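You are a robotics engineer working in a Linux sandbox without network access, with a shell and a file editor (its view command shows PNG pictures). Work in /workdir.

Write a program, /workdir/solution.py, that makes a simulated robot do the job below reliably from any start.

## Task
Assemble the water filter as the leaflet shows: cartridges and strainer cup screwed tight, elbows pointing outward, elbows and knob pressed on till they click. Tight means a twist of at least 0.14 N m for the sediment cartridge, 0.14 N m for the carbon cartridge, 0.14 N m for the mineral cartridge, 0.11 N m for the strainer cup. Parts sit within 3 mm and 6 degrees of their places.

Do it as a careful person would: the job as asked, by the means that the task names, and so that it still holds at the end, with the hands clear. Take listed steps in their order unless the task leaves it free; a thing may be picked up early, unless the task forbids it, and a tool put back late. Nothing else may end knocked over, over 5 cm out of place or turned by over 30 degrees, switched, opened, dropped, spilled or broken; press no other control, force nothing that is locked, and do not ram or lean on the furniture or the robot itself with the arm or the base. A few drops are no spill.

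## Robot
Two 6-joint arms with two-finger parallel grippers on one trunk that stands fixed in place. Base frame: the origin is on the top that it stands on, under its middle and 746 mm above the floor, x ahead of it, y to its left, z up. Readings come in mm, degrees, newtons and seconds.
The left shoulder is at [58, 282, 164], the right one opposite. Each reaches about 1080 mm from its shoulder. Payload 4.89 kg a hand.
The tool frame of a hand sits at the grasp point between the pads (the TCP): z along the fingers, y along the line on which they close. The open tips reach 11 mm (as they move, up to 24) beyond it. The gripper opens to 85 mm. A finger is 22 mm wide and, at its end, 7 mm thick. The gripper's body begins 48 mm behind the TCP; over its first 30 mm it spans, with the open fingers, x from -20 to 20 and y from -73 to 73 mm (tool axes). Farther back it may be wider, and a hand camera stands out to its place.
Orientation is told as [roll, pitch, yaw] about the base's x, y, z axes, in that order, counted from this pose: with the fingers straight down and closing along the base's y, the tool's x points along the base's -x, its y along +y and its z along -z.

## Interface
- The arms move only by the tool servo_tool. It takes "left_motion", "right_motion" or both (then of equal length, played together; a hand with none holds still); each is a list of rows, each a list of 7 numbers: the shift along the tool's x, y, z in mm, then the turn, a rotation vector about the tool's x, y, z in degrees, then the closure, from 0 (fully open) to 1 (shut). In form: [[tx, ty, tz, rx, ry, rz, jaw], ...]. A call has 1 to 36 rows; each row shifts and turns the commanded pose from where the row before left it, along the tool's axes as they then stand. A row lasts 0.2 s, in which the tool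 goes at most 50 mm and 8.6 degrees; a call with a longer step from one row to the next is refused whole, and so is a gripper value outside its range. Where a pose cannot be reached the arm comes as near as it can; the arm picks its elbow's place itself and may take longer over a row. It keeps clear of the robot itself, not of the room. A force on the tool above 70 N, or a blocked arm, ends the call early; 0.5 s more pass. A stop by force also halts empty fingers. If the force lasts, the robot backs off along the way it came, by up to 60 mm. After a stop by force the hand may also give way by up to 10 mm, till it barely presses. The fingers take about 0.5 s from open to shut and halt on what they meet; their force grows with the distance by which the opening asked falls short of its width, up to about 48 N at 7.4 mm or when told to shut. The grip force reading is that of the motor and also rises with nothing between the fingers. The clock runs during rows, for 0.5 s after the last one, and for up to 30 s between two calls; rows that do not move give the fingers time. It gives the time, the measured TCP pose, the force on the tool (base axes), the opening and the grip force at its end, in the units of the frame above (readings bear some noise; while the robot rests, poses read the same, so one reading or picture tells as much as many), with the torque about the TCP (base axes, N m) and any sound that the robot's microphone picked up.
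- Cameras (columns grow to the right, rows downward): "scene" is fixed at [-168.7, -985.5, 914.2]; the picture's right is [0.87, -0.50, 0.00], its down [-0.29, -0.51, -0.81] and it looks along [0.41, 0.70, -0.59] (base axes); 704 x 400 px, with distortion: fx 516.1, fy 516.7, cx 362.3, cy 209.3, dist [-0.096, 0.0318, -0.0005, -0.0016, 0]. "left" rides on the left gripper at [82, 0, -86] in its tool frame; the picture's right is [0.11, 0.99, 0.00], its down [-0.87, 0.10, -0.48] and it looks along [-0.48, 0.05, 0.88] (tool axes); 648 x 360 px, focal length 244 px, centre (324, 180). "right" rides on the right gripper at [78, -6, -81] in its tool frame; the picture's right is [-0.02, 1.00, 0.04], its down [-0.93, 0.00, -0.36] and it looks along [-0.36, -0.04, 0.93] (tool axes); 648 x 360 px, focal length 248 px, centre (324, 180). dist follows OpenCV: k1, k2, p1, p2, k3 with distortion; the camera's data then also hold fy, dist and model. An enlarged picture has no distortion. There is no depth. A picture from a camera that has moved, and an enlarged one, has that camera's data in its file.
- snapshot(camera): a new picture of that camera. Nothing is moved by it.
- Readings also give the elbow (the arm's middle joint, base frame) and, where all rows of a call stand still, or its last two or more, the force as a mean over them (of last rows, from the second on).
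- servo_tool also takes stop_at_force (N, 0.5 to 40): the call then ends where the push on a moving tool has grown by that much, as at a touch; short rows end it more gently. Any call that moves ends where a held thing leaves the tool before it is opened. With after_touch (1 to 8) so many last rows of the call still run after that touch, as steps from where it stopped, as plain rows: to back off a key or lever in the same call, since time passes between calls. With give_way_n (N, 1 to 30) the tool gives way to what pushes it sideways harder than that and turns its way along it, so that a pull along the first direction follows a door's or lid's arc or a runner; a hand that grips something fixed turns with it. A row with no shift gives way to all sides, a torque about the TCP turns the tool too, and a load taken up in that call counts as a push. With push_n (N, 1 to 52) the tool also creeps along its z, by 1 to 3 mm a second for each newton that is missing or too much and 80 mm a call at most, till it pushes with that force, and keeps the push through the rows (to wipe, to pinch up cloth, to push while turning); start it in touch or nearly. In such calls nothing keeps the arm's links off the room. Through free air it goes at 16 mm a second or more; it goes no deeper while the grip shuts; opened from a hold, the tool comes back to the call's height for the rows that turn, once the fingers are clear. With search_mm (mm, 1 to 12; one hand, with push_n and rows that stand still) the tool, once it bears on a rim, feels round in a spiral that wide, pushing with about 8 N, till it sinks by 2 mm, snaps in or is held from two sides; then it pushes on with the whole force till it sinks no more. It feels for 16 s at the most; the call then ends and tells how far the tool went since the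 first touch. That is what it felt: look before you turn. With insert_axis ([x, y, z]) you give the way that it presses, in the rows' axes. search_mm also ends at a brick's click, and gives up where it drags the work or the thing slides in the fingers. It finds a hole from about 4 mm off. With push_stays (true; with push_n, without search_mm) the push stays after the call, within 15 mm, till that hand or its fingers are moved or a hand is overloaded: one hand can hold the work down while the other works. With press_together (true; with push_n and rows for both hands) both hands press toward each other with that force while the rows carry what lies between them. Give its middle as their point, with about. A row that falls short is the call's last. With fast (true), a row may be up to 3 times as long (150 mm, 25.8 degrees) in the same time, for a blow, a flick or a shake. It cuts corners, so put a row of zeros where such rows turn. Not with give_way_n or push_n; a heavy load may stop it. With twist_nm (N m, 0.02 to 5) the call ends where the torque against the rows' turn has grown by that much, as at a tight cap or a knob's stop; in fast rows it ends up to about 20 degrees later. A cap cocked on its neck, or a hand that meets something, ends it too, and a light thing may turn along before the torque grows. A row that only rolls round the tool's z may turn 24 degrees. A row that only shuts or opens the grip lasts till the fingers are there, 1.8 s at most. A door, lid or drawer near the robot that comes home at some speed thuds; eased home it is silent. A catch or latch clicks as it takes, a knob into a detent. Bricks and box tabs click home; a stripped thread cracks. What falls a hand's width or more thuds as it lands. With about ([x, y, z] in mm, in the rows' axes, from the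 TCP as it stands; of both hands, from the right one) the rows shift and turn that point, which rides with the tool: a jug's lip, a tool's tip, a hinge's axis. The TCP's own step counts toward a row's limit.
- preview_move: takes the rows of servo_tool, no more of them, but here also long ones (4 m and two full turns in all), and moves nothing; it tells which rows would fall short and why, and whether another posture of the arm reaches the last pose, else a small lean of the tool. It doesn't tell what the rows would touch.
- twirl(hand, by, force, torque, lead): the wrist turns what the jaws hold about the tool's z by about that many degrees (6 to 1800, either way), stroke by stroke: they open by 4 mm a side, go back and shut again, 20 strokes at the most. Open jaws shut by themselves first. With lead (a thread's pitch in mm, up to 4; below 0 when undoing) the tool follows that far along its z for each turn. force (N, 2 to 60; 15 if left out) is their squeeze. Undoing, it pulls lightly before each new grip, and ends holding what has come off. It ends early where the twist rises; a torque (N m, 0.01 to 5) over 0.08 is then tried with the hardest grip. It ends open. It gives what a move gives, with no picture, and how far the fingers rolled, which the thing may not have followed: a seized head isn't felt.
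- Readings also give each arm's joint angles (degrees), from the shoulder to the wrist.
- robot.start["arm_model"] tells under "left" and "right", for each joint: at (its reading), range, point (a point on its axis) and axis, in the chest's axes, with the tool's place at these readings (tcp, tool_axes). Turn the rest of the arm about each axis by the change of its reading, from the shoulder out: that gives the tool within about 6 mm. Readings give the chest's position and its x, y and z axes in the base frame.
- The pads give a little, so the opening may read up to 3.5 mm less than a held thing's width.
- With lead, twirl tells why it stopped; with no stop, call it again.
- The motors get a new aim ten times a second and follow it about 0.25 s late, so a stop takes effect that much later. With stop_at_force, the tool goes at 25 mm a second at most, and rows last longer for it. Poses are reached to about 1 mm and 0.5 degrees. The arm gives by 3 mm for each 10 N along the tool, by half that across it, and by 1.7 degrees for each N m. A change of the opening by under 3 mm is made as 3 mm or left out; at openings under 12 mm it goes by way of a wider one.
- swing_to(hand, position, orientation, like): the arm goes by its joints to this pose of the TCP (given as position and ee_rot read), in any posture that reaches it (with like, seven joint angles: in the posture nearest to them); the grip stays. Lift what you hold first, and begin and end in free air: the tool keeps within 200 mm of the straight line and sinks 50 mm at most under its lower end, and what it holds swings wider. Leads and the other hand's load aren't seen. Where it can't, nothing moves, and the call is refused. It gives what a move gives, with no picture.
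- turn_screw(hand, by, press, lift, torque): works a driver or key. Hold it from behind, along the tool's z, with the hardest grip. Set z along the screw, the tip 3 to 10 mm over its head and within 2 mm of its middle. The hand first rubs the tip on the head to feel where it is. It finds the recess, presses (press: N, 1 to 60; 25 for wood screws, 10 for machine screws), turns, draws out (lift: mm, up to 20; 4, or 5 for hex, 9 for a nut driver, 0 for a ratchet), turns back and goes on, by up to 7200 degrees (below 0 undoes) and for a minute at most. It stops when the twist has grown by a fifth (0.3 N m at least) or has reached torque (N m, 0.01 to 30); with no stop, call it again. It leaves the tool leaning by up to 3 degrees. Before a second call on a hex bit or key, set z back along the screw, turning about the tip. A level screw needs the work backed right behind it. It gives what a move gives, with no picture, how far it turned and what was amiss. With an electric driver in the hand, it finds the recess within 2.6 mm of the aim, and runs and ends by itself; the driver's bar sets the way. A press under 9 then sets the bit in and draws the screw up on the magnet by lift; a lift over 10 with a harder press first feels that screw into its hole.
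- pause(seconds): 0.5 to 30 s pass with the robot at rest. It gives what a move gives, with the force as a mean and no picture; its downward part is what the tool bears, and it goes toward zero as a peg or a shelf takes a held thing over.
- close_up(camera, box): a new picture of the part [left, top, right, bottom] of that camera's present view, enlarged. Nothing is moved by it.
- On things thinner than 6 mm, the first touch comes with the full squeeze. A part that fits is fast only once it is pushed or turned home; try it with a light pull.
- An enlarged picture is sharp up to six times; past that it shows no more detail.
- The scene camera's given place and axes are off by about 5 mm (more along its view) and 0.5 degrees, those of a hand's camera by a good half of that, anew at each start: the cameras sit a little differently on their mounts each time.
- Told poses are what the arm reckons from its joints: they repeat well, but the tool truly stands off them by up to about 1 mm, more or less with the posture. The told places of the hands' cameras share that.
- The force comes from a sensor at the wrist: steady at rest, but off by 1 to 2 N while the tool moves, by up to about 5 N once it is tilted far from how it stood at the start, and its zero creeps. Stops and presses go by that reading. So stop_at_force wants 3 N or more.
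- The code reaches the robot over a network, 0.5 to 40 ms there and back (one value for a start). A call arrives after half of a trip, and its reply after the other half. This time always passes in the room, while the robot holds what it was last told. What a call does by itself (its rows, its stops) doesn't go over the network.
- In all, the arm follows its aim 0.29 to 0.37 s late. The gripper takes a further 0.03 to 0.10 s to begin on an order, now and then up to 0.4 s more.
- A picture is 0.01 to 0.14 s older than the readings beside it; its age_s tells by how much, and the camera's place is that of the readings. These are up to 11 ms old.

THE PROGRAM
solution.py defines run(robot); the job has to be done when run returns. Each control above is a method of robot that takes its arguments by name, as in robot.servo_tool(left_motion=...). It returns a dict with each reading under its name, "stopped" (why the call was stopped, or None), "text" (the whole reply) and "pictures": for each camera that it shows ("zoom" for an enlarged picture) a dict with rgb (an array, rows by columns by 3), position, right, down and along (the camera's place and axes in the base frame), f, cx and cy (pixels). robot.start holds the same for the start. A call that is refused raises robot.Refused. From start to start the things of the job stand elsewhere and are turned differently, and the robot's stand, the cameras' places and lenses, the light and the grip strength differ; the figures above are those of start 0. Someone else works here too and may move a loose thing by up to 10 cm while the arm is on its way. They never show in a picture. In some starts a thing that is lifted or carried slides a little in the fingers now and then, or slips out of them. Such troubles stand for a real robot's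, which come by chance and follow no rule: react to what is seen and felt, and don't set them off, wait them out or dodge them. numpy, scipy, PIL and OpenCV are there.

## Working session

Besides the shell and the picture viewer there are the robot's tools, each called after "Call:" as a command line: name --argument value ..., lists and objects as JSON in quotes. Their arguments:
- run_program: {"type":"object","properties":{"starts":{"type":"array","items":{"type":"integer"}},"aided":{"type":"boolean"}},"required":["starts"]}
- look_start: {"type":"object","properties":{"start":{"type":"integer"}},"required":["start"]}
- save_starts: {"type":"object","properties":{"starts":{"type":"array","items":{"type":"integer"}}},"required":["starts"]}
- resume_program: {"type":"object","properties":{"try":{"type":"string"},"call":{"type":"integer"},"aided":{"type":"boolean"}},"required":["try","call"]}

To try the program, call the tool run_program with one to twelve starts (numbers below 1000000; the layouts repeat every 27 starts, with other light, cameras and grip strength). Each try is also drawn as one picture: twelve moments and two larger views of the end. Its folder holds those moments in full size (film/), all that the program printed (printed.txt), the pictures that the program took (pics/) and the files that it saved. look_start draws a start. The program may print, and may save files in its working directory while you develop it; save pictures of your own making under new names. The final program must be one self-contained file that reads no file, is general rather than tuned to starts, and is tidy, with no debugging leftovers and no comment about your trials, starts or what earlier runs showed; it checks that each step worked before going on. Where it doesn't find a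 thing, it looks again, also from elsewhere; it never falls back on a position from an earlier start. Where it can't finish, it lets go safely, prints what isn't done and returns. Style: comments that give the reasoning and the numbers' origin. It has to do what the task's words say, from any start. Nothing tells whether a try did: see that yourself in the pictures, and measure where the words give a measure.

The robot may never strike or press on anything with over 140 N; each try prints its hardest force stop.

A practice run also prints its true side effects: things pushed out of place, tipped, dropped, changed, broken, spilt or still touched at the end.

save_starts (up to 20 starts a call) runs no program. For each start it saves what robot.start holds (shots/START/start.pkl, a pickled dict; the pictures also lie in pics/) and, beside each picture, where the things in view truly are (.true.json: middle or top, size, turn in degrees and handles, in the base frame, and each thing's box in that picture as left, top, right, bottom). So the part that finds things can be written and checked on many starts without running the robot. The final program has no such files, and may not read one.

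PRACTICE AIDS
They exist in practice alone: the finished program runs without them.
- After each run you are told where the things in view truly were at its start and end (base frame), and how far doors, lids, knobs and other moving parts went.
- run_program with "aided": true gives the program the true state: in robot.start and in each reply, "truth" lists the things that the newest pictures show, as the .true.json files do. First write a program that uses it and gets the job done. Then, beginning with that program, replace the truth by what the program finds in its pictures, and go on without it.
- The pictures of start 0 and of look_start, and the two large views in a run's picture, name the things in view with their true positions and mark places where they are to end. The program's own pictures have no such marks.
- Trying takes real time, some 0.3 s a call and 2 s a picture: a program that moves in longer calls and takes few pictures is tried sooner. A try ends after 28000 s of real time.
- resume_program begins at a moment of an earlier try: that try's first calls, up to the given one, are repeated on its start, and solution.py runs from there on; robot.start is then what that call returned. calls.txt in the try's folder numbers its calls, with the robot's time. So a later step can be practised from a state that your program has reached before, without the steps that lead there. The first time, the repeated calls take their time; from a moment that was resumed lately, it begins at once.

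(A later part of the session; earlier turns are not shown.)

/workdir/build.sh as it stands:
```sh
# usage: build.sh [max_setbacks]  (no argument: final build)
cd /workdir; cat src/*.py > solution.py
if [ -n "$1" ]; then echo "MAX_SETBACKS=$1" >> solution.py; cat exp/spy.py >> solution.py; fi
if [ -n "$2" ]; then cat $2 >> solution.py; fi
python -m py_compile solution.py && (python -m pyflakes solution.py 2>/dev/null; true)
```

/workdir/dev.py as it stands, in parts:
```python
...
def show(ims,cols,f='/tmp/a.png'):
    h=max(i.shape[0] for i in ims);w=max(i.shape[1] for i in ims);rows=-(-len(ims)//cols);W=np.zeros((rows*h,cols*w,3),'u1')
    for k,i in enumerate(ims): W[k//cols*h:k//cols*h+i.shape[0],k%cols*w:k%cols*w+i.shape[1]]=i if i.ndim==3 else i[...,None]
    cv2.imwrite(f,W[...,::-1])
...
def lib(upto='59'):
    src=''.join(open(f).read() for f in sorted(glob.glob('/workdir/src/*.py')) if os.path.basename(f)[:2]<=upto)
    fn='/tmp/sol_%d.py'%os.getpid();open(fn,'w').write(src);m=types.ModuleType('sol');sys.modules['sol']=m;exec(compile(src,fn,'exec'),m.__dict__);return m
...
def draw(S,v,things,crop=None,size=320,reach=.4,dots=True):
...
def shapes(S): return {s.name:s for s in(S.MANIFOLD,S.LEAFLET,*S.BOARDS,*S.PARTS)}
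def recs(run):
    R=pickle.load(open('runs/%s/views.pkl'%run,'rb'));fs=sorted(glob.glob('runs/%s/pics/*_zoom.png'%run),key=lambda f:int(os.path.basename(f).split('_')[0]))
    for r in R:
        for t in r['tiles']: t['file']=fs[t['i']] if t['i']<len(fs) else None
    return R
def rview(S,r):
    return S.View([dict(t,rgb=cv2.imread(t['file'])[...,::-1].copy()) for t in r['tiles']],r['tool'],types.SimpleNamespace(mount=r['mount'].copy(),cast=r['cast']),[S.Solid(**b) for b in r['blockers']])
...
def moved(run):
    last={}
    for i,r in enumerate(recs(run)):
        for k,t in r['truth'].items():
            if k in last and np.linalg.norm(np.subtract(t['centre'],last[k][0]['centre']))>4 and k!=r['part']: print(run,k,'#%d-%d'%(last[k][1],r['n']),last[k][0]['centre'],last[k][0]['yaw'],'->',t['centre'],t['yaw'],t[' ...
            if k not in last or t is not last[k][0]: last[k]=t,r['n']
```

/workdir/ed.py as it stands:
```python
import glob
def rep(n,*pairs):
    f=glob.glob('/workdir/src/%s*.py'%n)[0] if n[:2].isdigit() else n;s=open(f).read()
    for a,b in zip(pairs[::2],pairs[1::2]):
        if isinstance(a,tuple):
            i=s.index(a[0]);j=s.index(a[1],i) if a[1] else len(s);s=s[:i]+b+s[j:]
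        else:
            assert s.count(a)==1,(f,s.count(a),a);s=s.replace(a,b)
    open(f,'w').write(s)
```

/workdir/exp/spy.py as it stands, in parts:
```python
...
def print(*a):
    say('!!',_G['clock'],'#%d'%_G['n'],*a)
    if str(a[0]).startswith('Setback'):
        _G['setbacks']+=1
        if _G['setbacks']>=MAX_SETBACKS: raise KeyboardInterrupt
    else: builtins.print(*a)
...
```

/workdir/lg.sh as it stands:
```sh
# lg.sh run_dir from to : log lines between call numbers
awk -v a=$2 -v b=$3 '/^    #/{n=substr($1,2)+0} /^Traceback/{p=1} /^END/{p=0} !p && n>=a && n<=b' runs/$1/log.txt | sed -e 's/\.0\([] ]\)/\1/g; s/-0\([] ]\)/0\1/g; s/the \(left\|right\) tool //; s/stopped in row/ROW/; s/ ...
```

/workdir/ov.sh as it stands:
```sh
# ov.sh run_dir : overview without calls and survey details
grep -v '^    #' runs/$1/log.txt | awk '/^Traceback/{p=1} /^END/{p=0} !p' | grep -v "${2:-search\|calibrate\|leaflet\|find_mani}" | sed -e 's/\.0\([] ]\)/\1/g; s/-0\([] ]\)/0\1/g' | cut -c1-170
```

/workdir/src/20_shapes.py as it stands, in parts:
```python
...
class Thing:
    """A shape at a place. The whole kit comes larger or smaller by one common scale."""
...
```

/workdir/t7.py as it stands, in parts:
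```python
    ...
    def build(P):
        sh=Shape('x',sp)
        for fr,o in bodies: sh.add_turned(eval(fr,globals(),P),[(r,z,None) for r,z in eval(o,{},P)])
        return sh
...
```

Call:
run_program --starts '[3,0,4,12]' --aided true

```text
start 3: the program ran to its end; ended at 1295 s after 728 calls; force stops 0; side effects: none; picture: runs/014_start3/film.png
truly, at the start (base frame, mm): filter manifold middle [290.0, 2.0, 20.0], turned 81.0 degrees; mesh strainer middle [276.0, -278.0, 20.0], turned 119.0 degrees; sediment cartridge middle [174.0, 224.0, 28.0], turned 76.0 degrees; carbon cartridge middle [274.0, 297.0, 28.0], turned 103.0 degrees; mineral cartridge middle [390.0, 217.0, 28.0], turned 179.0 degrees; strainer cup middle [223.0, -161.0, 21.0], turned -17.0 degrees; red elbow middle [280.0, -225.0, 14.0], turned -125.0 degrees; blue elbow middle [357.0, -281.0, 6.0], turned 16.0 degrees; flow knob middle [136.0, -278.0, 17.0], turned 165.0 degrees; water filter leaflet middle [539.0, 48.0, 128.0], turned -97.0 degrees; cartridge board middle [284.0, 251.0, 4.0], turned -89.0 degrees
truly, at the end (base frame, mm): filter manifold middle [282.0, 8.0, 20.0], turned 81.0 degrees; sediment cartridge middle [242.0, -66.0, 87.0], turned -33.0 degrees; carbon cartridge middle [254.0, 13.0, 87.0], turned -58.0 degrees; mineral cartridge middle [266.0, 92.0, 87.0], turned 106.0 degrees; strainer cup middle [318.0, -33.0, 50.0], turned 42.0 degrees; red elbow middle [455.0, -254.0, 6.0], turned -166.0 degrees; blue elbow middle [376.0, -315.0, 6.0], turned -29.0 degrees; flow knob middle [136.0, -278.0, 17.0], turned 165.0 degrees; fittings board middle [217.0, -222.0, 4.0], turned -97.0 degrees; water filter leaflet middle [539.0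, 48.0, 128.0], turned -97.0 degrees

start 0: the program ran to its end; ended at 1421 s after 850 calls; force stops 1, the hardest at 80 N; side effects: none; picture: runs/014_start0/film.png
truly, at the start (base frame, mm): filter manifold middle [309.0, -2.0, 20.0], turned -70.0 degrees; mesh strainer middle [475.0, -176.0, 11.0], turned 179.0 degrees; sediment cartridge middle [324.0, 240.0, 28.0], turned 23.0 degrees; carbon cartridge middle [422.0, 214.0, 28.0], turned -57.0 degrees; mineral cartridge middle [220.0, 213.0, 61.0], turned -12.0 degrees; strainer cup middle [299.0, -188.0, 21.0], turned 100.0 degrees; red elbow middle [465.0, -276.0, 5.0], turned -78.0 degrees; blue elbow middle [396.0, -221.0, 14.0], turned 94.0 degrees; flow knob middle [247.0, -242.0, 17.0], turned 75.0 degrees; water filter leaflet middle [591.0, 4.0, 127.0], turned -86.0 degrees; cartridge board middle [305.0, 219.0, 3.0], turned -86.0 degrees
truly, at the end (base frame, mm): filter manifold middle [308.0, -1.0, 20.0], turned -71.0 degrees; mesh strainer middle [254.0, 20.0, 46.0], turned -142.0 degrees; sediment cartridge middle [308.0, 86.0, 90.0], turned 114.0 degrees; carbon cartridge middle [335.0, 8.0, 90.0], turned -56.0 degrees; mineral cartridge middle [363.0, -70.0, 90.0], turned -162.0 degrees; strainer cup middle [255.0, 20.0, 52.0], turned 162.0 degrees; blue elbow middle [303.0, -121.0, 53.0], turned -71.0 degrees; flow knob middle [248.0, -241.0, 17.0], turned 74.0 degrees; fittings board middle [330.0, -255.0, 3.0], turned -86.0 degrees; water filter leaflet middle [591.0, 4.0, 127.0], turned -86.0 degrees

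start 4: the program ran to its end; ended at 536 s after 368 calls; force stops 0; side effects: none; picture: runs/014_start4/film.png
truly, at the start (base frame, mm): filter manifold middle [279.0, 88.0, 24.0], turned 85.0 degrees; mesh strainer middle [404.0, -92.0, 15.0], turned 4.0 degrees; sediment cartridge middle [347.0, 333.0, 31.0], turned -10.0 degrees; carbon cartridge middle [426.0, 301.0, 62.0], turned 83.0 degrees; mineral cartridge middle [268.0, 283.0, 31.0], turned -180.0 degrees; strainer cup middle [302.0, -60.0, 15.0], turned 81.0 degrees; red elbow middle [333.0, -189.0, 18.0], turned -172.0 degrees; blue elbow middle [440.0, -144.0, 9.0], turned 8.0 degrees; flow knob middle [233.0, -236.0, 21.0], turned -127.0 degrees; water filter leaflet middle [606.0, 127.0, 131.0], turned -93.0 degrees; cartridge board middle [345.0, 304.0, 7.0], turned -92.0 degrees; fittings board middle [295.0, -168.0, 7.0], turned -94.0 degrees
truly, at the end (base frame, mm): filter manifold middle [278.0, 88.0, 24.0], turned 85.0 degrees; mesh strainer middle [404.0, -92.0, 15.0], turned 4.0 degrees; sediment cartridge middle [243.0, 12.0, 90.0], turned 78.0 degrees; carbon cartridge middle [250.0, 91.0, 90.0], turned 55.0 degrees; mineral cartridge middle [268.0, 242.0, 22.0], turned -94.0 degrees; strainer cup middle [302.0, -60.0, 15.0], turned 81.0 degrees; red elbow middle [333.0, -189.0, 18.0], turned -172.0 degrees; blue elbow middle [440.0, -144.0, 9.0], turned 8.0 degrees; flow knob middle [233.0, -236.0, 21.0], turned -127.0 degrees; fittings board middle [295.0, -168.0, 7.0], turned -94.0 degrees

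start 12: the program ran to its end; ended at 1130 s after 666 calls; force stops 3, the hardest at 72 N; side effects: none; picture: runs/014_start12/film.png
truly, at the start (base frame, mm): filter manifold middle [251.0, -28.0, 21.0], turned -14.0 degrees; mesh strainer middle [411.0, -231.0, 12.0], turned -83.0 degrees; sediment cartridge middle [310.0, 181.0, 26.0], turned -24.0 degrees; carbon cartridge middle [401.0, 193.0, 28.0], turned 148.0 degrees; mineral cartridge middle [202.0, 257.0, 58.0], turned -55.0 degrees; strainer cup middle [308.0, -254.0, 21.0], turned 157.0 degrees; red elbow middle [377.0, -159.0, 6.0], turned -19.0 degrees; blue elbow middle [391.0, -285.0, 10.0], turned 56.0 degrees; flow knob middle [175.0, -277.0, 18.0], turned 136.0 degrees; water filter leaflet middle [571.0, -97.0, 129.0], turned -93.0 degrees; cartridge board middle [303.0, 238.0, 5.0], turned -94.0 degrees
truly, at the end (base frame, mm): filter manifold middle [249.0, -18.0, 21.0], turned -11.0 degrees; mesh strainer middle [208.0, -51.0, 45.0], turned -53.0 degrees; sediment cartridge middle [178.0, 23.0, 85.0], turned 127.0 degrees; carbon cartridge middle [254.0, 9.0, 85.0], turned 60.0 degrees; mineral cartridge middle [330.0, -6.0, 85.0], turned 170.0 degrees; strainer cup middle [207.0, -51.0, 50.0], turned 3.0 degrees; red elbow middle [140.0, -38.0, 51.0], turned -9.0 degrees; fittings board middle [274.0, -254.0, 5.0], turned -88.0 degrees; water filter leaflet middle [571.0, -97.0, 129.0], turned -93.0 degrees; cartridge board middle [303.0, 238.0, 5.0], turned -94.0 degrees
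```

```bash
cd /workdir
for s in 3 0 4 12; do echo == $s; sh ov.sh 014_start$s 'search\|calibrate\|leaflet\|find_mani\|inspect\|hold\|offer\|SURVEY\|screw \|sink' | sed 's/ cartridge//; s/to \[.*\] lean/lean/; s/slant 0>0//'; done
```

```text
== 3
MOVE 102 #119 sediment left 0 lean 0 slant 37>68 w48.9/60.9
!! 211.7 #144 Setback: stopped in row 16 (left hand): the force on the tool changed by as much as was asked; the commanded pose now lies on the row's line, as far along a
MOVE 250 #197 sediment left 0 lean 0 slant 37>68 w48.9/60.9
MOVE 331 #218 sediment left 0 mount  w48.9/60.9
  arc 333.0
  seat sedi [248.5 -72.1 87.5] lean0.1 ERR[-0.5 -0.1 0.5] 0.1 misfit[0.2 1.4 0.1] q0.39 v37
MOVE 462 #277 carbon right 35 lean 0 slant 41>60 w48.3/60.3
MOVE 475 #280 carbon right 35 lean 0 slant 47>53 w48.3/60.3
MOVE 478 #281 carbon right 35 lean 0 slant 37>68 w48.3/60.3
MOVE 527 #300 carbon right 0 mount  w48.9/60.9
MOVE 527 #300 carbon right 0 mount  w48.9/60.9
MOVE 527 #300 carbon right 0 mount  w48.9/60.9
MOVE 527 #300 carbon right 0 mount  w48.9/60.9
MOVE 527 #300 carbon right 0 mount  w48.9/60.9
MOVE 527 #300 carbon left 0 mount  w48.9/60.9
MOVE 527 #300 carbon left 0 mount  w48.9/60.9
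MOVE 527 #300 carbon left 0 mount  w48.9/60.9
MOVE 527 #300 carbon left 0 mount  w48.9/60.9
MOVE 527 #300 carbon left 0 mount  w48.9/60.9
MOVE 527 #300 carbon left 0 mount  w48.9/60.9
MOVE 527 #300 carbon left 0 mount  w48.9/60.9
MOVE 527 #300 carbon left 0 mount  w48.9/60.9
MOVE 527 #300 carbon left 0 mount  w48.9/60.9
MOVE 527 #300 carbon left 0 mount  w48.9/60.9
MOVE 527 #300 carbon left 0 mount  w48.9/60.9
MOVE 527 #300 carbon left 0 mount  w48.9/60.9
MOVE 527 #300 carbon left 0 mount  w48.9/60.9
MOVE 527 #300 carbon left 0 mount  w48.9/60.9
MOVE 527 #300 carbon left 0 mount  w48.9/60.9
MOVE 527 #300 carbon left 0 mount  w48.9/60.9
MOVE 527 #300 carbon left 0 mount  w48.9/60.9
MOVE 527 #300 carbon left 0 mount  w48.9/60.9
MOVE 527 #300 carbon left 0 mount  w48.9/60.9
MOVE 527 #300 carbon left 0 mount  w48.9/60.9
MOVE 527 #300 carbon left 0 mount  w48.9/60.9
MOVE 527 #300 carbon left 0 mount  w48.9/60.9
MOVE 527 #300 carbon right 35 mount  w48.9/60.9
MOVE 555 #301 carbon right 35 mount  w48.9/60.9
MOVE 558 #302 carbon right 35 mount  w48.9/60.9
!! 559.7 #303 Setback: no hand gets at the carbon.
MOVE 600 #358 carbon right 0 mount  w48.9/60.9
    PREVIEW right hand would fall short: row 26, 27 (row 26: the arm would meet the robot's body; short by 4 mm and 4 degrees; no clear posture reaches the last pose from
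    PREVIEW right hand would fall short: row 26, 27, 28, 29, 30, 31 (row 26: the arm would meet the robot's body; short by 3 mm and 3 degrees; no clear posture reaches th
    PREVIEW right hand would fall short: row 28, 29, 30, 31, 32 (row 28: the arm would meet the robot's body; short by 16 mm and 0 degrees; no clear posture reaches the l
    PREVIEW right hand would fall short: row 30, 31, 32, 33 (row 30: the arm would meet the robot's body; short by 14 mm and 0 degrees; no clear posture reaches the last 
    PREVIEW right hand would fall short: row 34, 35, 36 (row 34: the arm would meet the robot's body; short by 32 mm and 0 degrees; no clear posture reaches the last pose
    PREVIEW right hand would fall short: row 34, 35, 36 (row 34: the arm would meet the robot's body; short by 26 mm and 0 degrees; no clear posture reaches the last pose
    PREVIEW right hand would fall short: row 34, 35, 36 (row 34: the arm would meet the robot's body; short by 21 mm and 0 degrees; no clear posture reaches the last pose
    PREVIEW right hand would fall short: row 32, 33, 34, 35, 36 (row 32: the arm would meet the robot's body; short by 16 mm and 0 degrees; no clear posture reaches the l
MOVE 631 #367 carbon right 0 mount  w48.9/60.9
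    PREVIEW right hand would fall short: row 27, 28, 29 (row 27: the arm would meet the robot's body; short by 4 mm and 3 degrees; no clear posture reaches the last pose 
    PREVIEW right hand would fall short: row 28, 29, 30, 31, 32, 33 (row 28: the arm would meet the robot's body; short by 4 mm and 4 degrees; no clear posture reaches th
    PREVIEW right hand would fall short: row 30, 31, 32, 33, 34 (row 30: the arm would meet the robot's body; short by 18 mm and 0 degrees; no clear posture reaches the l
    PREVIEW right hand would fall short: row 32, 33, 34, 35 (row 32: the arm would meet the robot's body; short by 18 mm and 0 degrees; no clear posture reaches the last 
    PREVIEW right hand would fall short: row 34, 35, 36 (row 34: the arm would meet the robot's body; short by 32 mm and 0 degrees; no clear posture reaches the last pose
    PREVIEW right hand would fall short: row 34, 35, 36 (row 34: the arm would meet the robot's body; short by 25 mm and 0 degrees; no clear posture reaches the last pose
    PREVIEW right hand would fall short: row 34, 35, 36 (row 34: the arm would meet the robot's body; short by 23 mm and 0 degrees; no clear posture reaches the last pose
    PREVIEW right hand would fall short: row 32, 33, 34, 35, 36 (row 32: the arm would meet the robot's body; short by 16 mm and 1 degrees; no clear posture reaches the l
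MOVE 633 #376 carbon right 0 mount  w48.9/60.9
    PREVIEW right hand would fall short: row 17, 18 (row 17: the arm would meet the robot's body; short by 5 mm and 3 degrees; no clear posture reaches the last pose from
    PREVIEW right hand would fall short: row 18, 19, 20, 21, 22 (row 18: the arm would meet the robot's body; short by 6 mm and 4 degrees; no clear posture reaches the la
    PREVIEW right hand would fall short: row 19, 20, 21, 22, 23 (row 19: the arm would meet the robot's body; short by 14 mm and 0 degrees; no clear posture reaches the l
    PREVIEW right hand would fall short: row 21, 22, 23, 24 (row 21: the arm would meet the robot's body; short by 15 mm and 0 degrees; no clear posture reaches the last 
    PREVIEW right hand would fall short: row 25, 26, 27 (row 25: the arm would meet the robot's body; short by 34 mm and 0 degrees; no clear posture reaches the last pose
    PREVIEW right hand would fall short: row 28, 29, 30 (row 28: the arm would meet the robot's body; short by 25 mm and 0 degrees; no clear posture reaches the last pose
    PREVIEW right hand would fall short: row 29, 30, 31 (row 29: the arm would meet the robot's body; short by 20 mm and 0 degrees; no clear posture reaches the last pose
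    PREVIEW right hand would fall short: row 23, 24, 25, 26, 27, 28 (row 23: the arm would meet the robot's body; short by 3 mm and 1 degrees; no clear posture reaches th
MOVE 635 #385 carbon right 0 mount  w48.9/60.9
    PREVIEW right hand would fall short: row 19, 20 (row 19: the arm would meet the robot's body; short by 6 mm and 4 degrees; no clear posture reaches the last pose from
    PREVIEW right hand would fall short: row 20, 21, 22, 23, 24 (row 20: the arm would meet the robot's body; short by 5 mm and 4 degrees; no clear posture reaches the la
    PREVIEW right hand would fall short: row 21, 22, 23, 24, 25 (row 21: the arm would meet the robot's body; short by 16 mm and 0 degrees; no clear posture reaches the l
    PREVIEW right hand would fall short: row 23, 24, 25, 26 (row 23: the arm would meet the robot's body; short by 15 mm and 0 degrees; no clear posture reaches the last 
    PREVIEW right hand would fall short: row 27, 28, 29 (row 27: the arm would meet the robot's body; short by 31 mm and 0 degrees; no clear posture reaches the last pose
    PREVIEW right hand would fall short: row 30, 31, 32 (row 30: the arm would meet the robot's body; short by 22 mm and 0 degrees; no clear posture reaches the last pose
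    PREVIEW right hand would fall short: row 31, 32, 33 (row 31: the arm would meet the robot's body; short by 18 mm and 0 degrees; no clear posture reaches the last pose
    PREVIEW right hand would fall short: row 26, 27, 28, 29, 30 (row 26: the arm would meet the robot's body; short by 14 mm and 0 degrees; no clear posture reaches the l
MOVE 637 #394 carbon left 0 mount  w48.9/60.9
  arc 327.0
  seat carb [260.7 7 87.1] lean0.2 ERR[-0.3 0 0.1] 0.2 misfit[0.2 1.1 0.2] q0.37 v51
MOVE 777 #455 mineral left 0 lean 0 slant 45>45 w48.6/60.6
MOVE 817 #474 mineral left 0 mount  w48.9/60.9
  arc 321.0
  seat mine [266.2 91.3 87.8] lean0.1 ERR[0.2 0.3 0.8] 0.1 misfit[0 1.8 0.1] q0.38 v58
MOVE 959 #532 mesh strainer right 0 mount slant 7>0 w14.0/26.0
MOVE 984 #539 mesh strainer right 0 mount  w14.0/26.0
  seat mesh [316.8 -33.5 45.1] lean1.3 ERR[-0.2 0.5 0.1] 1.3 misfit[0.2 -0.1 1.3] q0.20 v64
MOVE 1010 #565 strainer cup right 0 lean 0 slant 39>52 w31.8/43.8
MOVE 1048 #582 strainer cup left 0 mount  w31.8/43.8
  arc 45.0
  seat stra [317 -33.3 50.7] lean1 ERR[-1 -0.3 0.7] 1 misfit[0.3 0.5 1] q0.29 v71
MOVE 1254 #713 red elbow right 0 lean 0 slant 39>52 w32.4/44.4
MOVE 1266 #717 red elbow right 0 lean 0 slant 39>52 w32.4/44.4
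MOVE 1269 #718 red elbow right 0 lean 0 slant 32>60 w32.4/44.4
!! 1294.6 #728 Setback: the fingers missed the red elbow.
END 1294.6 real 1273 setbacks 3
== 0
MOVE 107 #115 sediment left 0 lean 0 slant 27>67 w50.8/62.8
MOVE 175 #136 sediment left 0 mount  w50.8/62.8
  arc 339.0
  seat sedi [309.1 85.4 89.5] lean0.2 ERR[0.1 -0.6 -0.5] 0.2 misfit[0.1 0.1 0.2] q0.42 v29
MOVE 289 #187 carbon left 0 lean 0 slant 30>60 w50.2/62.2
MOVE 330 #206 carbon left 0 mount  w50.8/62.8
  arc 339.0
  seat carb [336.8 7.1 89.3] lean0.1 ERR[-0.2 -0.9 -0.7] 0.1 misfit[0.1 0 0.1] q0.34 v36
MOVE 445 #256 mineral left 0 mount  w50.8/62.8
  arc 342.0
  seat mine [364.3 -71.1 89.5] lean0.3 ERR[0.3 -0.1 -0.5] 0.3 misfit[0.2 0.2 0.3] q0.36 v41
MOVE 559 #305 mesh strainer right 0 lean 0 slant 3>7 w14.5/26.5
MOVE 576 #312 mesh strainer right 0 mount  w14.5/26.5
  seat mesh [255.1 19.3 46.6] lean1.3 ERR[0.1 0.3 0.6] 1.3 misfit[0.3 -0.2 1.3] q0.33 v47
MOVE 612 #338 strainer cup right 0 lean 0 slant 25>67 w34.8/46.8
MOVE 652 #355 strainer cup left 0 mount  w33.1/45.1
  arc 45.0
  seat stra [254.6 19.4 52.3] lean0.9 ERR[-0.4 -0.6 0.3] 0.9 misfit[0.3 0.3 0.9] q0.31 v54
MOVE 888 #504 red elbow right 0 lean 94 slant 19>19 w34.4/46.4
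MOVE 928 #523 red elbow right 0 lean 94 slant 3>3 w33.6/45.6
MOVE 954 #538 red elbow left 0 lean 0 slant 35>60 w33.0/45.0
    PREVIEW left hand would fall short: row 35 (row 35: the arm would meet the robot's body; short by 19 mm and 1 degrees; no clear posture reaches the last pose from her
    PREVIEW left hand would fall short: row 35 (row 35: the arm would meet the robot's body; short by 19 mm and 1 degrees; no clear posture reaches the last pose from her
    PREVIEW left hand would fall short: row 35 (row 35: the arm would meet the robot's body; short by 19 mm and 1 degrees; no clear posture reaches the last pose from her
    PREVIEW left hand would fall short: row 35 (row 35: the arm would meet the robot's body; short by 19 mm and 1 degrees; no clear posture reaches the last pose from her
    PREVIEW left hand would fall short: row 35 (row 35: the arm would meet the robot's body; short by 19 mm and 1 degrees; no clear posture reaches the last pose from her
    PREVIEW left hand would fall short: row 35 (row 35: the arm would meet the robot's body; short by 19 mm and 1 degrees; no clear posture reaches the last pose from her
    PREVIEW left hand would fall short: row 35 (row 35: the arm would meet the robot's body; short by 19 mm and 1 degrees; no clear posture reaches the last pose from her
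    PREVIEW left hand would fall short: row 32, 33 (row 32: the arm would meet the robot's body; short by 4 mm and 1 degrees; no clear posture reaches the last pose from 
MOVE 964 #549 red elbow left 0 lean 0 slant 28>68 w33.0/45.0
MOVE 1013 #566 red elbow left 0 mount  w33.0/45.0
  press above -5.1 push 52.8
  seat red  [233.1 84 52.1] lean0.6 ERR[1.2 0.3 -0.9] 0.6 misfit[0.2 0.1 0.9] q0.43 v65
MOVE 1080 #612 blue elbow right 0 lean 94 slant 4>3 w33.6/45.6
MOVE 1121 #632 blue elbow right 0 lean 0 slant 27>68 w33.6/45.6
MOVE 1152 #648 blue elbow right 0 mount  w33.0/45.0
  press above -5.1 push 52.0
  seat blue [301 -115 52.4] lean0.6 ERR[0 0.7 -0.6] 0.6 misfit[0.2 0.4 1.1] q0.37 v74
MOVE 1204 #685 flow knob right 0 mount  w30.9/42.9
!! 1241.8 #706 Setback: the flow knob is not held as it should be.
MOVE 1282 #757 flow knob right 0 mount  w30.9/42.9
!! 1331.3 #778 Setback: the flow knob is not held as it should be.
MOVE 1371 #829 flow knob right 0 mount  w30.9/42.9
!! 1420.5 #850 Setback: the flow knob is not held as it should be.
END 1420.5 real 1348 setbacks 3
== 4
MOVE 103 #120 sediment right 0 lean 0 slant 30>60 w47.7/59.7
MOVE 172 #139 sediment left 0 mount  w48.3/60.3
  arc 327.0
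  seat sedi [243.7 11.6 89.6] lean0.3 ERR[-0.3 0.6 -0.4] 0.3 misfit[0.1 0.9 0.3] q0.37 v29
MOVE 307 #198 carbon left 0 mount  w48.3/60.3
  arc 327.0
  seat carb [250.1 90.7 90.1] lean0.3 ERR[0.1 -0.3 0.1] 0.3 misfit[0.1 1.4 0.3] q0.35 v34
MOVE 423 #255 mineral left 0 lean 0 slant 45>45 w48.3/60.3
!! 434.2 #261 Setback: the mineral is not where it was thought to be.
!! 468.5 #314 Setback: no hand gets at the mineral.
!! 536.1 #368 Setback: no hand gets at the mineral.
END 536.1 real 797 setbacks 3
== 12
MOVE 100 #118 sediment left 0 lean 0 slant 41>60 w46.5/58.5
MOVE 169 #139 sediment left 0 mount  w47.0/59.0
  arc 339.0
  seat sedi [183.4 16.7 85.9] lean0.1 ERR[0.4 -0.3 0.9] 0.1 misfit[0 1.8 0.1] q0.34 v29
MOVE 275 #192 carbon left 0 lean 0 slant 45>45 w47.0/59.0
MOVE 314 #211 carbon left 0 mount  w47.0/59.0
  arc 342.0
  seat carb [256.5 2 85.4] lean0.1 ERR[0.5 0 0.4] 0.1 misfit[0.1 1.4 0.1] q0.33 v36
MOVE 452 #265 mineral left 0 mount  w47.0/59.0
  arc 342.0
  seat mine [331.3 -6.4 85.5] lean0.1 ERR[0.3 -0.4 0.5] 0.1 misfit[0.1 1.5 0.1] q0.35 v41
MOVE 572 #318 mesh strainer right 0 mount  w13.4/25.4
  seat mesh [209.4 -52.1 44.3] lean0.9 ERR[-0.6 0.9 -0.7] 0.9 misfit[0.2 -0.4 0.9] q0.29 v46
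MOVE 612 #347 strainer cup right 0 lean 0 slant 43>52 w30.5/42.5
MOVE 646 #364 strainer cup left 0 mount  w30.6/42.6
  arc 45.0
  seat stra [208.2 -52.1 50.2] lean0.4 ERR[0.2 -0.1 0.2] 0.4 misfit[0.1 0.7 0.4] q0.37 v53
MOVE 838 #489 red elbow right 0 lean 0 slant 34>60 w31.2/43.2
MOVE 881 #508 red elbow right 0 mount  w30.5/42.5
  press above -1.8 push 55.1
  seat red  [146 -39.3 49.7] lean0.5 ERR[-0.1 0.7 -1.3] 0.5 misfit[0.2 0.2 0.7] q0.39 v60
MOVE 930 #544 blue elbow right 0 lean 94 slant 8>11 w31.9/43.9
MOVE 960 #561 blue elbow right 0 lean 0 slant 27>67 w31.2/43.2
MOVE 998 #578 blue elbow right 0 mount  w30.5/42.5
  press above -2.9 push 52.7
  seat blue [338.8 -76 49.9] lean0.3 ERR[-0.1 0 -1.1] 0.3 misfit[0.1 0.4 0.3] q0.41 v69
MOVE 1056 #615 flow knob left 35 mount  w28.6/40.6
!! 1127.9 #665 Setback: the flow knob finds no support.
!! 1129.9 #666 Setback: the right hand finds no way.
!! 1129.9 #666 Setback: the right hand finds no way.
END 1129.9 real 1117 setbacks 3
```

```bash
cd /workdir && cat > ov.sh <<'E'
# ov.sh run_dir : overview without calls and survey details
grep -v '^    #' runs/$1/log.txt | awk '/^Traceback/{p=1} /^END/{p=0} !p' | grep -v "${2:-search\|calibrate\|leaflet\|find_mani\|inspect\|hold \|offer\|SURVEY\|screw \|sink\|arc \|press \|PREV}" | sed -e 's/\.0\([] ]\)/\1/g; s/-0\([] ]\)/0\1/g; s/ cartridge//; s/slant 0>0//; s/ w[0-9./]*$//' | uniq -f3 | cut -c1-130
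E
sh lg.sh 014_start12 226 262 150
```

```text
#232 351 l n3 [257.5 -3 172.5] [-0.1 0.1 70.8] F[0.9 -0.6 -0.7] Mz0.01 w46.0/56 
#233 353 l n7 stop=8 [257.6 -3 149.3] [0.3 0.3 71.2] F[0.8 -0.7 -0.3] Mz0.03 w46.0/56 
#234 355 l n16 stop=4 [257.2 -2.5 142.8] [0.1 0.2 71.2] F[1.2 2.1 -1.3] Mz0.01 w46.0/56 : F
offer above 10.2 push -1.0
#235 372 l n2 push=12 sear=3 [255.9 1.6 142.8] [-0.1 0.6 75.2] F[-7.9 -5 9.1] Mz0.04 w46.0/57  went since the first touch: [-1.2, 4.1, 0]
sink above 10.2 push 9.4
arc 342.0
#236 381 l n36 push=12 twis=0.1 [256.9 1.9 139.7] [-0.2 0.7 149.1] F[-10 -1.2 10.4] Mz0.03 w46.0/57 
#237 382 l n1 push=12 twis=0.1 [256.8 1.9 139.6] [-0.2 0.9 141] F[-12.4 -2.1 9.6] Mz-0.01 w46.0/57 
#238 383 l n3 [256.8 1.9 139.6] [-0.2 0.8 140.9] F[-8.2 -2.8 2] Mz-0.01 w46.0/57 
#239 385 l n2 [256.7 1.8 139.6] [-0.2 0.8 141] F[0.5 -0.3 1.1] Mz0.01 w54.8/0 
#240 393 l n36 [259.4 1.9 138.6] [-0.3 0.8 81.7] F[1 -0.3 0.9] Mz0.01 w54.8/0 
#241 395 l n7 [259.2 2.9 138.5] [-0.2 0.9 123.5] F[1.4 -0.2 0.9] Mz0.00 w54.8/0 
#242 396 l n3 [256.4 0.9 138.5] [-0.2 0.9 123] F[0.3 -0.1 1.1] Mz0.02 w54.8/0 
#243 398 l n2 [256.9 1.2 138.9] [-0.3 0.9 123] F[4.4 0.9 0.8] Mz0.01 w46.0/56 
#244 407 l n36 push=12 twis=0.1 [257.6 2.7 135.8] [-0.2 1.2 -163] F[5.4 2.7 10.2] Mz0.03 w46.0/56 
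#245 409 l n7 push=12 twis=0.1 [257.3 1.4 135.1] [-0.2 1.1 141.3] F[1.5 2.6 9.4] Mz0.04 w46.0/56 
#246 410 l n3 [257.3 1.4 135.1] [-0.2 1.1 141.3] F[3.4 1.5 5.4] Mz-0.01 w46.0/57 
#247 412 l n2 [257.3 1.4 135.1] [-0.2 1.1 141.3] F[0.7 0 -0.4] Mz0.01 w54.8/0 
#248 420 l n36 [255.1 0.8 132.9] [0.1 1.1 81.5] F[0.9 -0.1 0.7] Mz0.00 w54.8/0 
#249 422 l n7 [256.1 0.9 132.9] [-0.2 0.8 123.4] F[1 -0.5 1] Mz0.01 w54.8/0 
#250 423 l n3 [256.1 0.9 132.9] [-0.2 0.8 122.9] F[1.1 -0.4 0.6] Mz0.00 w54.8/0 
#251 425 l n2 [256.8 1.3 133.1] [-0.3 0.8 122.9] F[3.8 0.2 0.9] Mz0.01 w45.6/57 
#252 432 l n36 push=12 twis=0.1 [255.8 3.3 131.2] [-0.2 1.2 -46.4] F[1.5 0.9 0.3] Mz-0.11 w45.6/57 : the torque grew by the amount asked
#253 433 l n2 [255.8 3.2 131.2] [-0.2 1.1 -46.1] F[1 -0.8 0.4] Mz0.00 w54.4/0 
#254 438 l n23 [255.9 0.8 131.3] [-0.1 1.1 123] F[0.6 -0.2 0.9] Mz0.02 w54.4/0 
#255 440 l n3 [255.9 0.7 131.2] [-0.3 0.6 123.5] F[0.7 -0.5 1] Mz0.02 w54.4/0 
#256 442 l n2 [256.9 1.1 131.7] [-0.5 0.6 123.6] F[3.4 0.3 0.8] Mz0.00 w46.0/57 
#257 448 l n36 push=12 twis=0.3 [256.5 1 131.5] [-0.5 0.6 102.9] F[1.7 -0.7 1.3] Mz0.05 w46.0/57 : the torque grew by the amount asked
screw above -1.1 push 1.6
#258 450 l n2 [256.5 1 131.5] [-0.5 0.6 102.9] F[0.8 -0.5 0.1] Mz0.01 w58.8/0 
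#259 452 l n8 [256.1 1.3 195.8] [-0.5 0.6 102.9] F[0.8 -0.7 -0.1] Mz0.02 w58.8/0 
inspect_manifold mani [250.7 -24.3 20.2] lean0 ERR[0.7 -0.3 -0.3] yaw0.4 s0.960/0.962 q0.50 v35
seat carb [256.5 2 85.4] lean0.1 ERR[0.5 0 0.4] 0.1 misfit[0.1 1.4 0.1] q0.33 v36
MOVE 452 #265 mineral cartridge left 0 mount slant 0>0 w47.0/59.0
```

```bash
cd /workdir && sh lg.sh 014_start12 379 389 120; sh lg.sh 014_start12 468 485 120 | grep push; sh lg.sh 014_start12 524 538 120;  sh lg.sh 014_start12 622 644 140; grep -c . runs/014_start12/log.txt; grep -h -A0 'twis=0.3' runs/014_start{0,3,4}/log.txt | sed 's/.*twis=0.3//' | cut -c1-140
```

```text
#384 676 l n3 [209.6 -52.1 111.6] [-0.2 0.8 85.4] F[0 -0.3 0.5] Mz0.01 w30.4/57 
#385 678 l n7 stop=8 [208.9 -52.3 88.7] [-0.2 0.8 85.4] F[0.3 -0.4 0.7] Mz0.02 w30.4/57 
#386 681 l n16 stop=4 [208.8 -53.2 78.6] [-0.1 0.8 85.4] F[0.6 -1 -1.7] Mz0.03 w30.4/57 : F
offer above 6.8 push -2.4
sink above 6.8 push -2.4
arc 45.0
#387 682 l n4 push=12 twis=0.1 [208.5 -53.2 78.4] [-0.1 0.7 58.3] F[-1.7 2.2 10.7] Mz0.04 w30.4/57 
#388 684 l n3 [208.5 -53.1 78.4] [-0.1 0.7 58.3] F[-0.4 0.1 3.8] Mz0.04 w30.0/57 
#389 685 l n2 [208.7 -53.1 77.4] [-0.1 0.7 58.3] F[-0.1 -0.8 0.4] Mz0.03 w38.0/0 
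#471 813 l n6 push=12 twis=0.1 [207.3 -53.5 64.2] [0.1 0.8 58.5] F[-8.9 4.6 15.4] Mz0.05 w30.0/57 
#477 823 l n6 push=12 twis=0.1 [208.1 -53.1 64.1] [0 0.9 79.8] F[-0.1 -1.1 1] Mz-0.07 w30.8/56 : the torque grew by the 
#482 834 l n36 push=12 twis=0.3 [208.1 -54.1 64.2] [0.2 0.6 82.9] F[-0.3 -1.1 0.8] Mz0.02 w30.0/56 : the torque grew by 
screw above -7.6 push 0.1
#526 909 r n3 [139.9 -39.5 111.2] [0.2 -2.1 78.2] F[-0.2 0.6 0.2] Mz-0.01 w30.8/57 
#527 911 r n7 stop=8 [140 -39.2 88.2] [0.4 -1.5 78.7] F[-0.4 0.5 0.6] Mz-0.01 w30.8/56 
#528 914 r n16 stop=4 [140.2 -38.5 72] [0.4 -1.6 78.6] F[-0.2 0.4 0.8] Mz-0.01 w30.8/57 : F
offer above 0.8 push 0.2
#529 916 r n3 [140.3 -38.3 71.8] [0.2 -1.5 78.6] F[-0.9 -0.9 8.2] Mz-0.02 w30.8/57 
#530 917 r n3 [140 -38.2 71.7] [0 -1.5 78.6] F[-0.2 -2.6 16.4] Mz-0.02 w30.8/56 
#531 918 r n3 [140.3 -38 71.5] [0 -1.4 78.6] F[-2.7 -5.3 25.2] Mz-0.04 w30.8/56 
#532 919 r n3 [140 -38 71.5] [-0.1 -1.6 78.6] F[-1.7 -5.6 30.4] Mz-0.04 w30.8/57 
#533 921 r n3 [139.9 -38.1 69.9] [-0.1 -2 78.6] F[-3.9 -6.2 35.8] Mz-0.05 w30.8/56  heard: snap
#534 922 r n3 [139.8 -37.9 69.6] [-0.3 -2 78.7] F[-4.2 -5.9 43.3] Mz0.02 w30.8/56 
#535 923 r n3 [139.8 -37.9 69.4] [-0.4 -2 78.7] F[-5.3 -7.8 49.9] Mz0.03 w30.8/57 
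#536 924 r n3 [139.8 -37.8 69.3] [-0.5 -2 78.7] F[-6 -8.6 55.7] Mz0.01 w30.8/56 
press above -1.8 push 55.1
#537 926 r n3 [139.9 -37.9 69.3] [-0.1 -2 78.6] F[0.1 1.9 7.7] Mz-0.02 w30.8/57 
#538 927 r n2 [139.8 -38 69.3] [-0.2 -2.1 78.6] F[-0.2 0.6 0] Mz-0.01 w42.4/0 
#623 1075 l n3 [176.4 -276.7 93.2] [0 -0.1 74.9] F[0.1 -1.8 1.5] Mz0.02 w40.0/0 
#624 1079 l n16 stop=8 [174.9 -277.1 38.7] [-0.2 0.2 75.3] F[-0.2 -1.5 1] Mz0.01 w40.0/0 
#625 1080 l n2 [174.9 -277.1 38.7] [-0.2 0.2 75.3] F[-0.4 -1.7 1] Mz0.01 w28.4/57 
#626 1082 l n6 [174.7 -276.7 68.8] [-0.2 0.2 75.3] F[-0.4 -1.2 0.3] Mz-0.01 w28.4/56 
#628 1084 l n8 [276.6 -65.1 109.7] [0.1 0.2 84.5] F[-0.1 -1.9 1.1] Mz0.01 w28.4/57 
#629 1085 l n2 stop=8 [276.5 -65.3 109.7] [0.1 0.2 84.5] F[-0.1 -2 0.9] Mz0.01 w28.4/56 
hold flow [276.6 -64.6 88] lean0.9 ERR[-0.4 0.4 -1] 0.9 d[-0.2 0 -0.1][0 0.9 0] q0.21 v71
inspect_manifold mani [249.7 -18.8 20.2] lean0 ERR[-0.3 -0.8 -0.3] yaw0.4 s0.960/0.962 q0.34 v72
#635 1087 l n3 [276.6 -65.3 105.3] [-0.2 -0.5 85] F[-0.4 -1.6 1.2] Mz0.02 w28.4/56 
#636 1089 l n7 stop=8 [275.8 -65.6 82.8] [-0.1 -0.5 84.5] F[0 -1.3 1.5] Mz0.01 w28.4/57 
#637 1093 l n16 stop=4 [276.1 -65.4 67.5] [-0.1 -0.5 84.5] F[0.3 -1.5 1.5] Mz0.02 w28.4/56 : F
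offer above 2 push 0.0
#638 1094 l n3 [276.4 -65.6 67.3] [-0.2 -0.4 84.5] F[-0.7 0.4 8.7] Mz0.03 w28.4/56 
#639 1095 l n3 [276.6 -65.7 67.2] [-0.2 -0.4 84.5] F[-1.8 2.2 16] Mz0.02 w28.4/57 
#640 1096 l n3 [276.8 -65.9 67.1] [-0.2 -0.5 84.5] F[-3.5 4.1 23.9] Mz0.03 w28.4/56 
#641 1098 l n3 [276.8 -65.9 66.9] [-0.2 -0.6 84.5] F[-5.2 6 31.4] Mz0.02 w28.4/57 
#642 1099 l n3 [276.4 -65.3 66] [-0.1 -0.6 84.6] F[-6.1 7.2 37.5] Mz0.07 w28.4/57  heard: snap
#643 1100 l n3 [276.1 -65.7 64.6] [-0.2 -0.4 84.6] F[-7 7.6 41] Mz0.07 w28.4/57 
#644 1101 l n3 [276.1 -66.1 62.3] [-0.2 -0.4 84.6] F[-7.5 7.4 41.4] Mz0.07 w28.4/57 
542
 [308.5 86.8 139.4] [-0.3 0.3 114.8] F[0.4 -0.6 1.0] Mz0.05 w49.6/47 : the torque grew by the amount asked
--
 [336.2 8.2 140.5] [-0.8 0.3 108.1] F[0.6 -0.8 1.5] Mz0.07 w49.2/48 : the torque grew by the amount asked
--
 [364.4 -71.0 137.7] [-0.1 -0.3 107.4] F[0.2 -1.0 0.6] Mz0.06 w49.6/47 : the torque grew by the amount asked
--
 [254.5 19.0 65.3] [0.1 1.1 29.7] F[-0.4 -0.5 0.8] Mz0.07 w32.4/48 : the torque grew by the amount asked
--
 [248.6 -72.8 133.2] [0.2 0.0 88.5] F[-0.4 0.2 0.8] Mz0.08 w47.4/61 : the torque grew by the amount asked
--
 [260.6 6.9 134.4] [0.0 0.6 92.4] F[-0.7 0.5 0.8] Mz0.00 w47.4/60 : the torque grew by the amount asked
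--
 [266.2 90.6 136.9] [-0.1 -0.3 92.5] F[-0.5 0.6 0.5] Mz0.07 w47.4/61 : the torque grew by the amount asked
--
 [317.3 -33.7 64.3] [-0.1 0.7 179.8] F[0.4 -0.8 1.3] Mz0.07 w31.4/61 : the torque grew by the amount asked
--
 [244.1 11.9 137.1] [0.4 0.2 90.0] F[-0.1 -0.2 1.2] Mz0.08 w46.2/53 : the torque grew by the amount asked
--
 [251.0 88.8 137.7] [0.8 0.5 99.0] F[-0.5 -0.2 1.5] Mz0.09 w47.4/52 : the torque grew by the amount asked
```

```bash
cd /workdir && sh lg.sh 014_start0 690 706 150 | tail -n +2; sh lg.sh 014_start3 720 728 140; sh lg.sh 014_start3 131 138 140; export OMP_NUM_THREADS=1; cat > vw.py <<'E'
# vw.py run:call ... : last view at or before this call with its fit
from dev import *
S=lib();SH=shapes(S);ims=[]
for a in sys.argv[1:]:
    run,n=a.split(':');R=recs(run);r=R[int(n[1:])] if n[0]=='v' else [r for r in R if r['n']<=int(n)][-1];v=rview(S,r);name,g,f,sc,q=r['fits'][-1]
    if r['tag']=='inspect_hold': f=r['tool']@f
    t=S.Thing(SH[name],f,sc);print(a,r['tag'],name,'q%.2f'%q)
    ims+=[draw(S,v,[t],1.5,256,dots=False),draw(S,v,[t],1.5,256)]
show(ims,4)
E
python vw.py 014_start0:706 014_start12:v71 014_start3:728 014_start3:v61 014_start3:v62 014_start0:v43
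```

```text
#692 1220 r n16 stop=8 [247.6 -241.2 39.5] [0.2 -0.2 30.2] F[0.4 0.7 0.7] Mz0.00 w42.0/0  stops so far: 1, the hardest at 80 N
#693 1221 r n2 [247.6 -241.2 39.6] [0.2 -0.2 30] F[0.5 0.3 1.3] Mz-0.02 w31.2/47  stops so far: 1, the hardest at 80 N
#694 1223 r n6 [247.2 -241.3 69.7] [0.2 -0.2 30] F[0.4 0.3 -0.1] Mz-0.03 w31.2/47  stops so far: 1, the hardest at 80 N
#696 1226 r n9 [279.2 -50.3 113.1] [0.1 -0.1 19.7] F[0.7 0 0.2] Mz0.00 w31.2/48  stops so far: 1, the hardest at 80 N
#697 1227 r n2 stop=8 [279.3 -50.6 113.1] [0.1 0 19.7] F[0.7 0.3 0.1] Mz-0.01 w31.2/48  stops so far: 1, the hardest at 80 N
#699 1229 r n6 [279.2 -50.9 143.1] [0.1 0 19.7] F[0.5 0 0.1] Mz-0.02 w31.2/48  stops so far: 1, the hardest at 80 N
#701 1232 r n8 [247.3 -241.3 68.4] [0.2 -0.6 29.9] F[0.8 0.5 0.2] Mz-0.01 w31.2/48  stops so far: 1, the hardest at 80 N
#702 1233 r n2 stop=8 [247.3 -241.3 68.4] [0.2 -0.6 29.9] F[0.5 0.7 0.4] Mz-0.02 w31.2/48  stops so far: 1, the hardest at 80 N
#703 1234 r n4 stop=8 [247.4 -241.1 60.2] [0 -0.2 29.9] F[0.8 0.3 0.4] Mz-0.01 w31.2/48  stops so far: 1, the hardest at 80 N
#704 1238 r n18 stop=4 [247.8 -240.9 39.5] [0 -0.2 29.9] F[0.6 0.4 0.8] Mz0.00 w31.2/48 : F stops so far: 1, the hardest at 80 N
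#705 1240 r n2 [247.7 -241 39.4] [0 -0.2 29.9] F[0.2 0.2 0.5] Mz0.00 w43.6/0  stops so far: 1, the hardest at 80 N
#706 1242 r n8 [247.1 -241 104.3] [0 -0.2 29.9] F[0.5 0.2 -0.1] Mz-0.02 w43.6/0  stops so far: 1, the hardest at 80 N
!! 1241.8 #706 Setback: the flow knob is not held as it should be.
#721 1279 r n15 [234.8 -191.5 190.5] [-0.1 -31.8 -34.7] F[-0.7 1.7 2.2] Mz-0.12 w44.2/0 
#722 1284 r n13 stop=8 [234.3 -191.5 91.4] [-0.1 -31.7 -34.6] F[-0.6 2.7 2.9] Mz-0.16 w44.2/0 
inspect red  [276.2 -229.3 15.4] lean93.5 ERR[-0.7 0 0.6] -0.5 q0.39 v72
#724 1286 r n3 [237 -193.1 80.2] [-0.6 -33.7 -34.4] F[-0.2 2.9 2.4] Mz-0.21 w44.2/0 
#725 1290 r n16 stop=8 [261.1 -210.8 35.3] [-0.6 -33.7 -34.4] F[-0.5 3.3 2.4] Mz-0.22 w44.2/0 
#726 1291 r n2 [261.1 -210.9 35] [-0.7 -33.6 -34.3] F[-1 3.4 2.9] Mz-0.20 w0.0/36 : the held thing left the tool
#727 1292 r n2 [261.2 -210.9 34.8] [-0.7 -33.6 -34.3] F[-0.7 3 2.6] Mz-0.19 w44.8/0 
#728 1295 r n8 [231.5 -190.1 89.3] [-0.7 -33.6 -34.3] F[-0.7 2.8 2.1] Mz-0.18 w44.8/0 
!! 1294.6 #728 Setback: the fingers missed the red elbow.
END 1294.6 real 1273 setbacks 3
#131 164 l n6 [125.5 229.3 71.6] [-32.1 19.6 152.6] F[-0.5 -1.4 -2.3] Mz0.08 w47.4/60 
#133 172 l n36 [101.8 280.3 383.8] [22.2 2.6 -8.6] F[-0.4 -0.5 -1.4] Mz0.00 w47.4/60 
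#134 176 l n19 [269.5 428.1 301.6] [-0.3 -67.5 134.6] F[0.1 -0.2 -0.5] Mz0.00 w47.4/61 
#135 184 l n19 stop=8 [274.3 429.3 145.5] [-0.7 -67.1 135] F[1 -0.2 1] Mz0.16 w47.4/60 : F
#136 186 l n6 [275.2 428.7 175.4] [-1.1 -67.1 135.4] F[1 0.3 -0.5] Mz0.10 w47.4/60 
#138 194 l n36 [275 316.9 130.9] [-9.6 26.8 -85.9] F[0.3 0.2 -2] Mz0.03 w47.4/60 
014_start0:706 inspect_hold flow knob q-0.79
014_start12:v71 inspect_hold flow knob q0.21
014_start3:728 inspect red elbow q0.39
014_start3:v61 inspect_hold mesh strainer q0.24
014_start3:v62 inspect_manifold manifold q0.44
014_start0:v43 inspect mesh strainer q0.15
```

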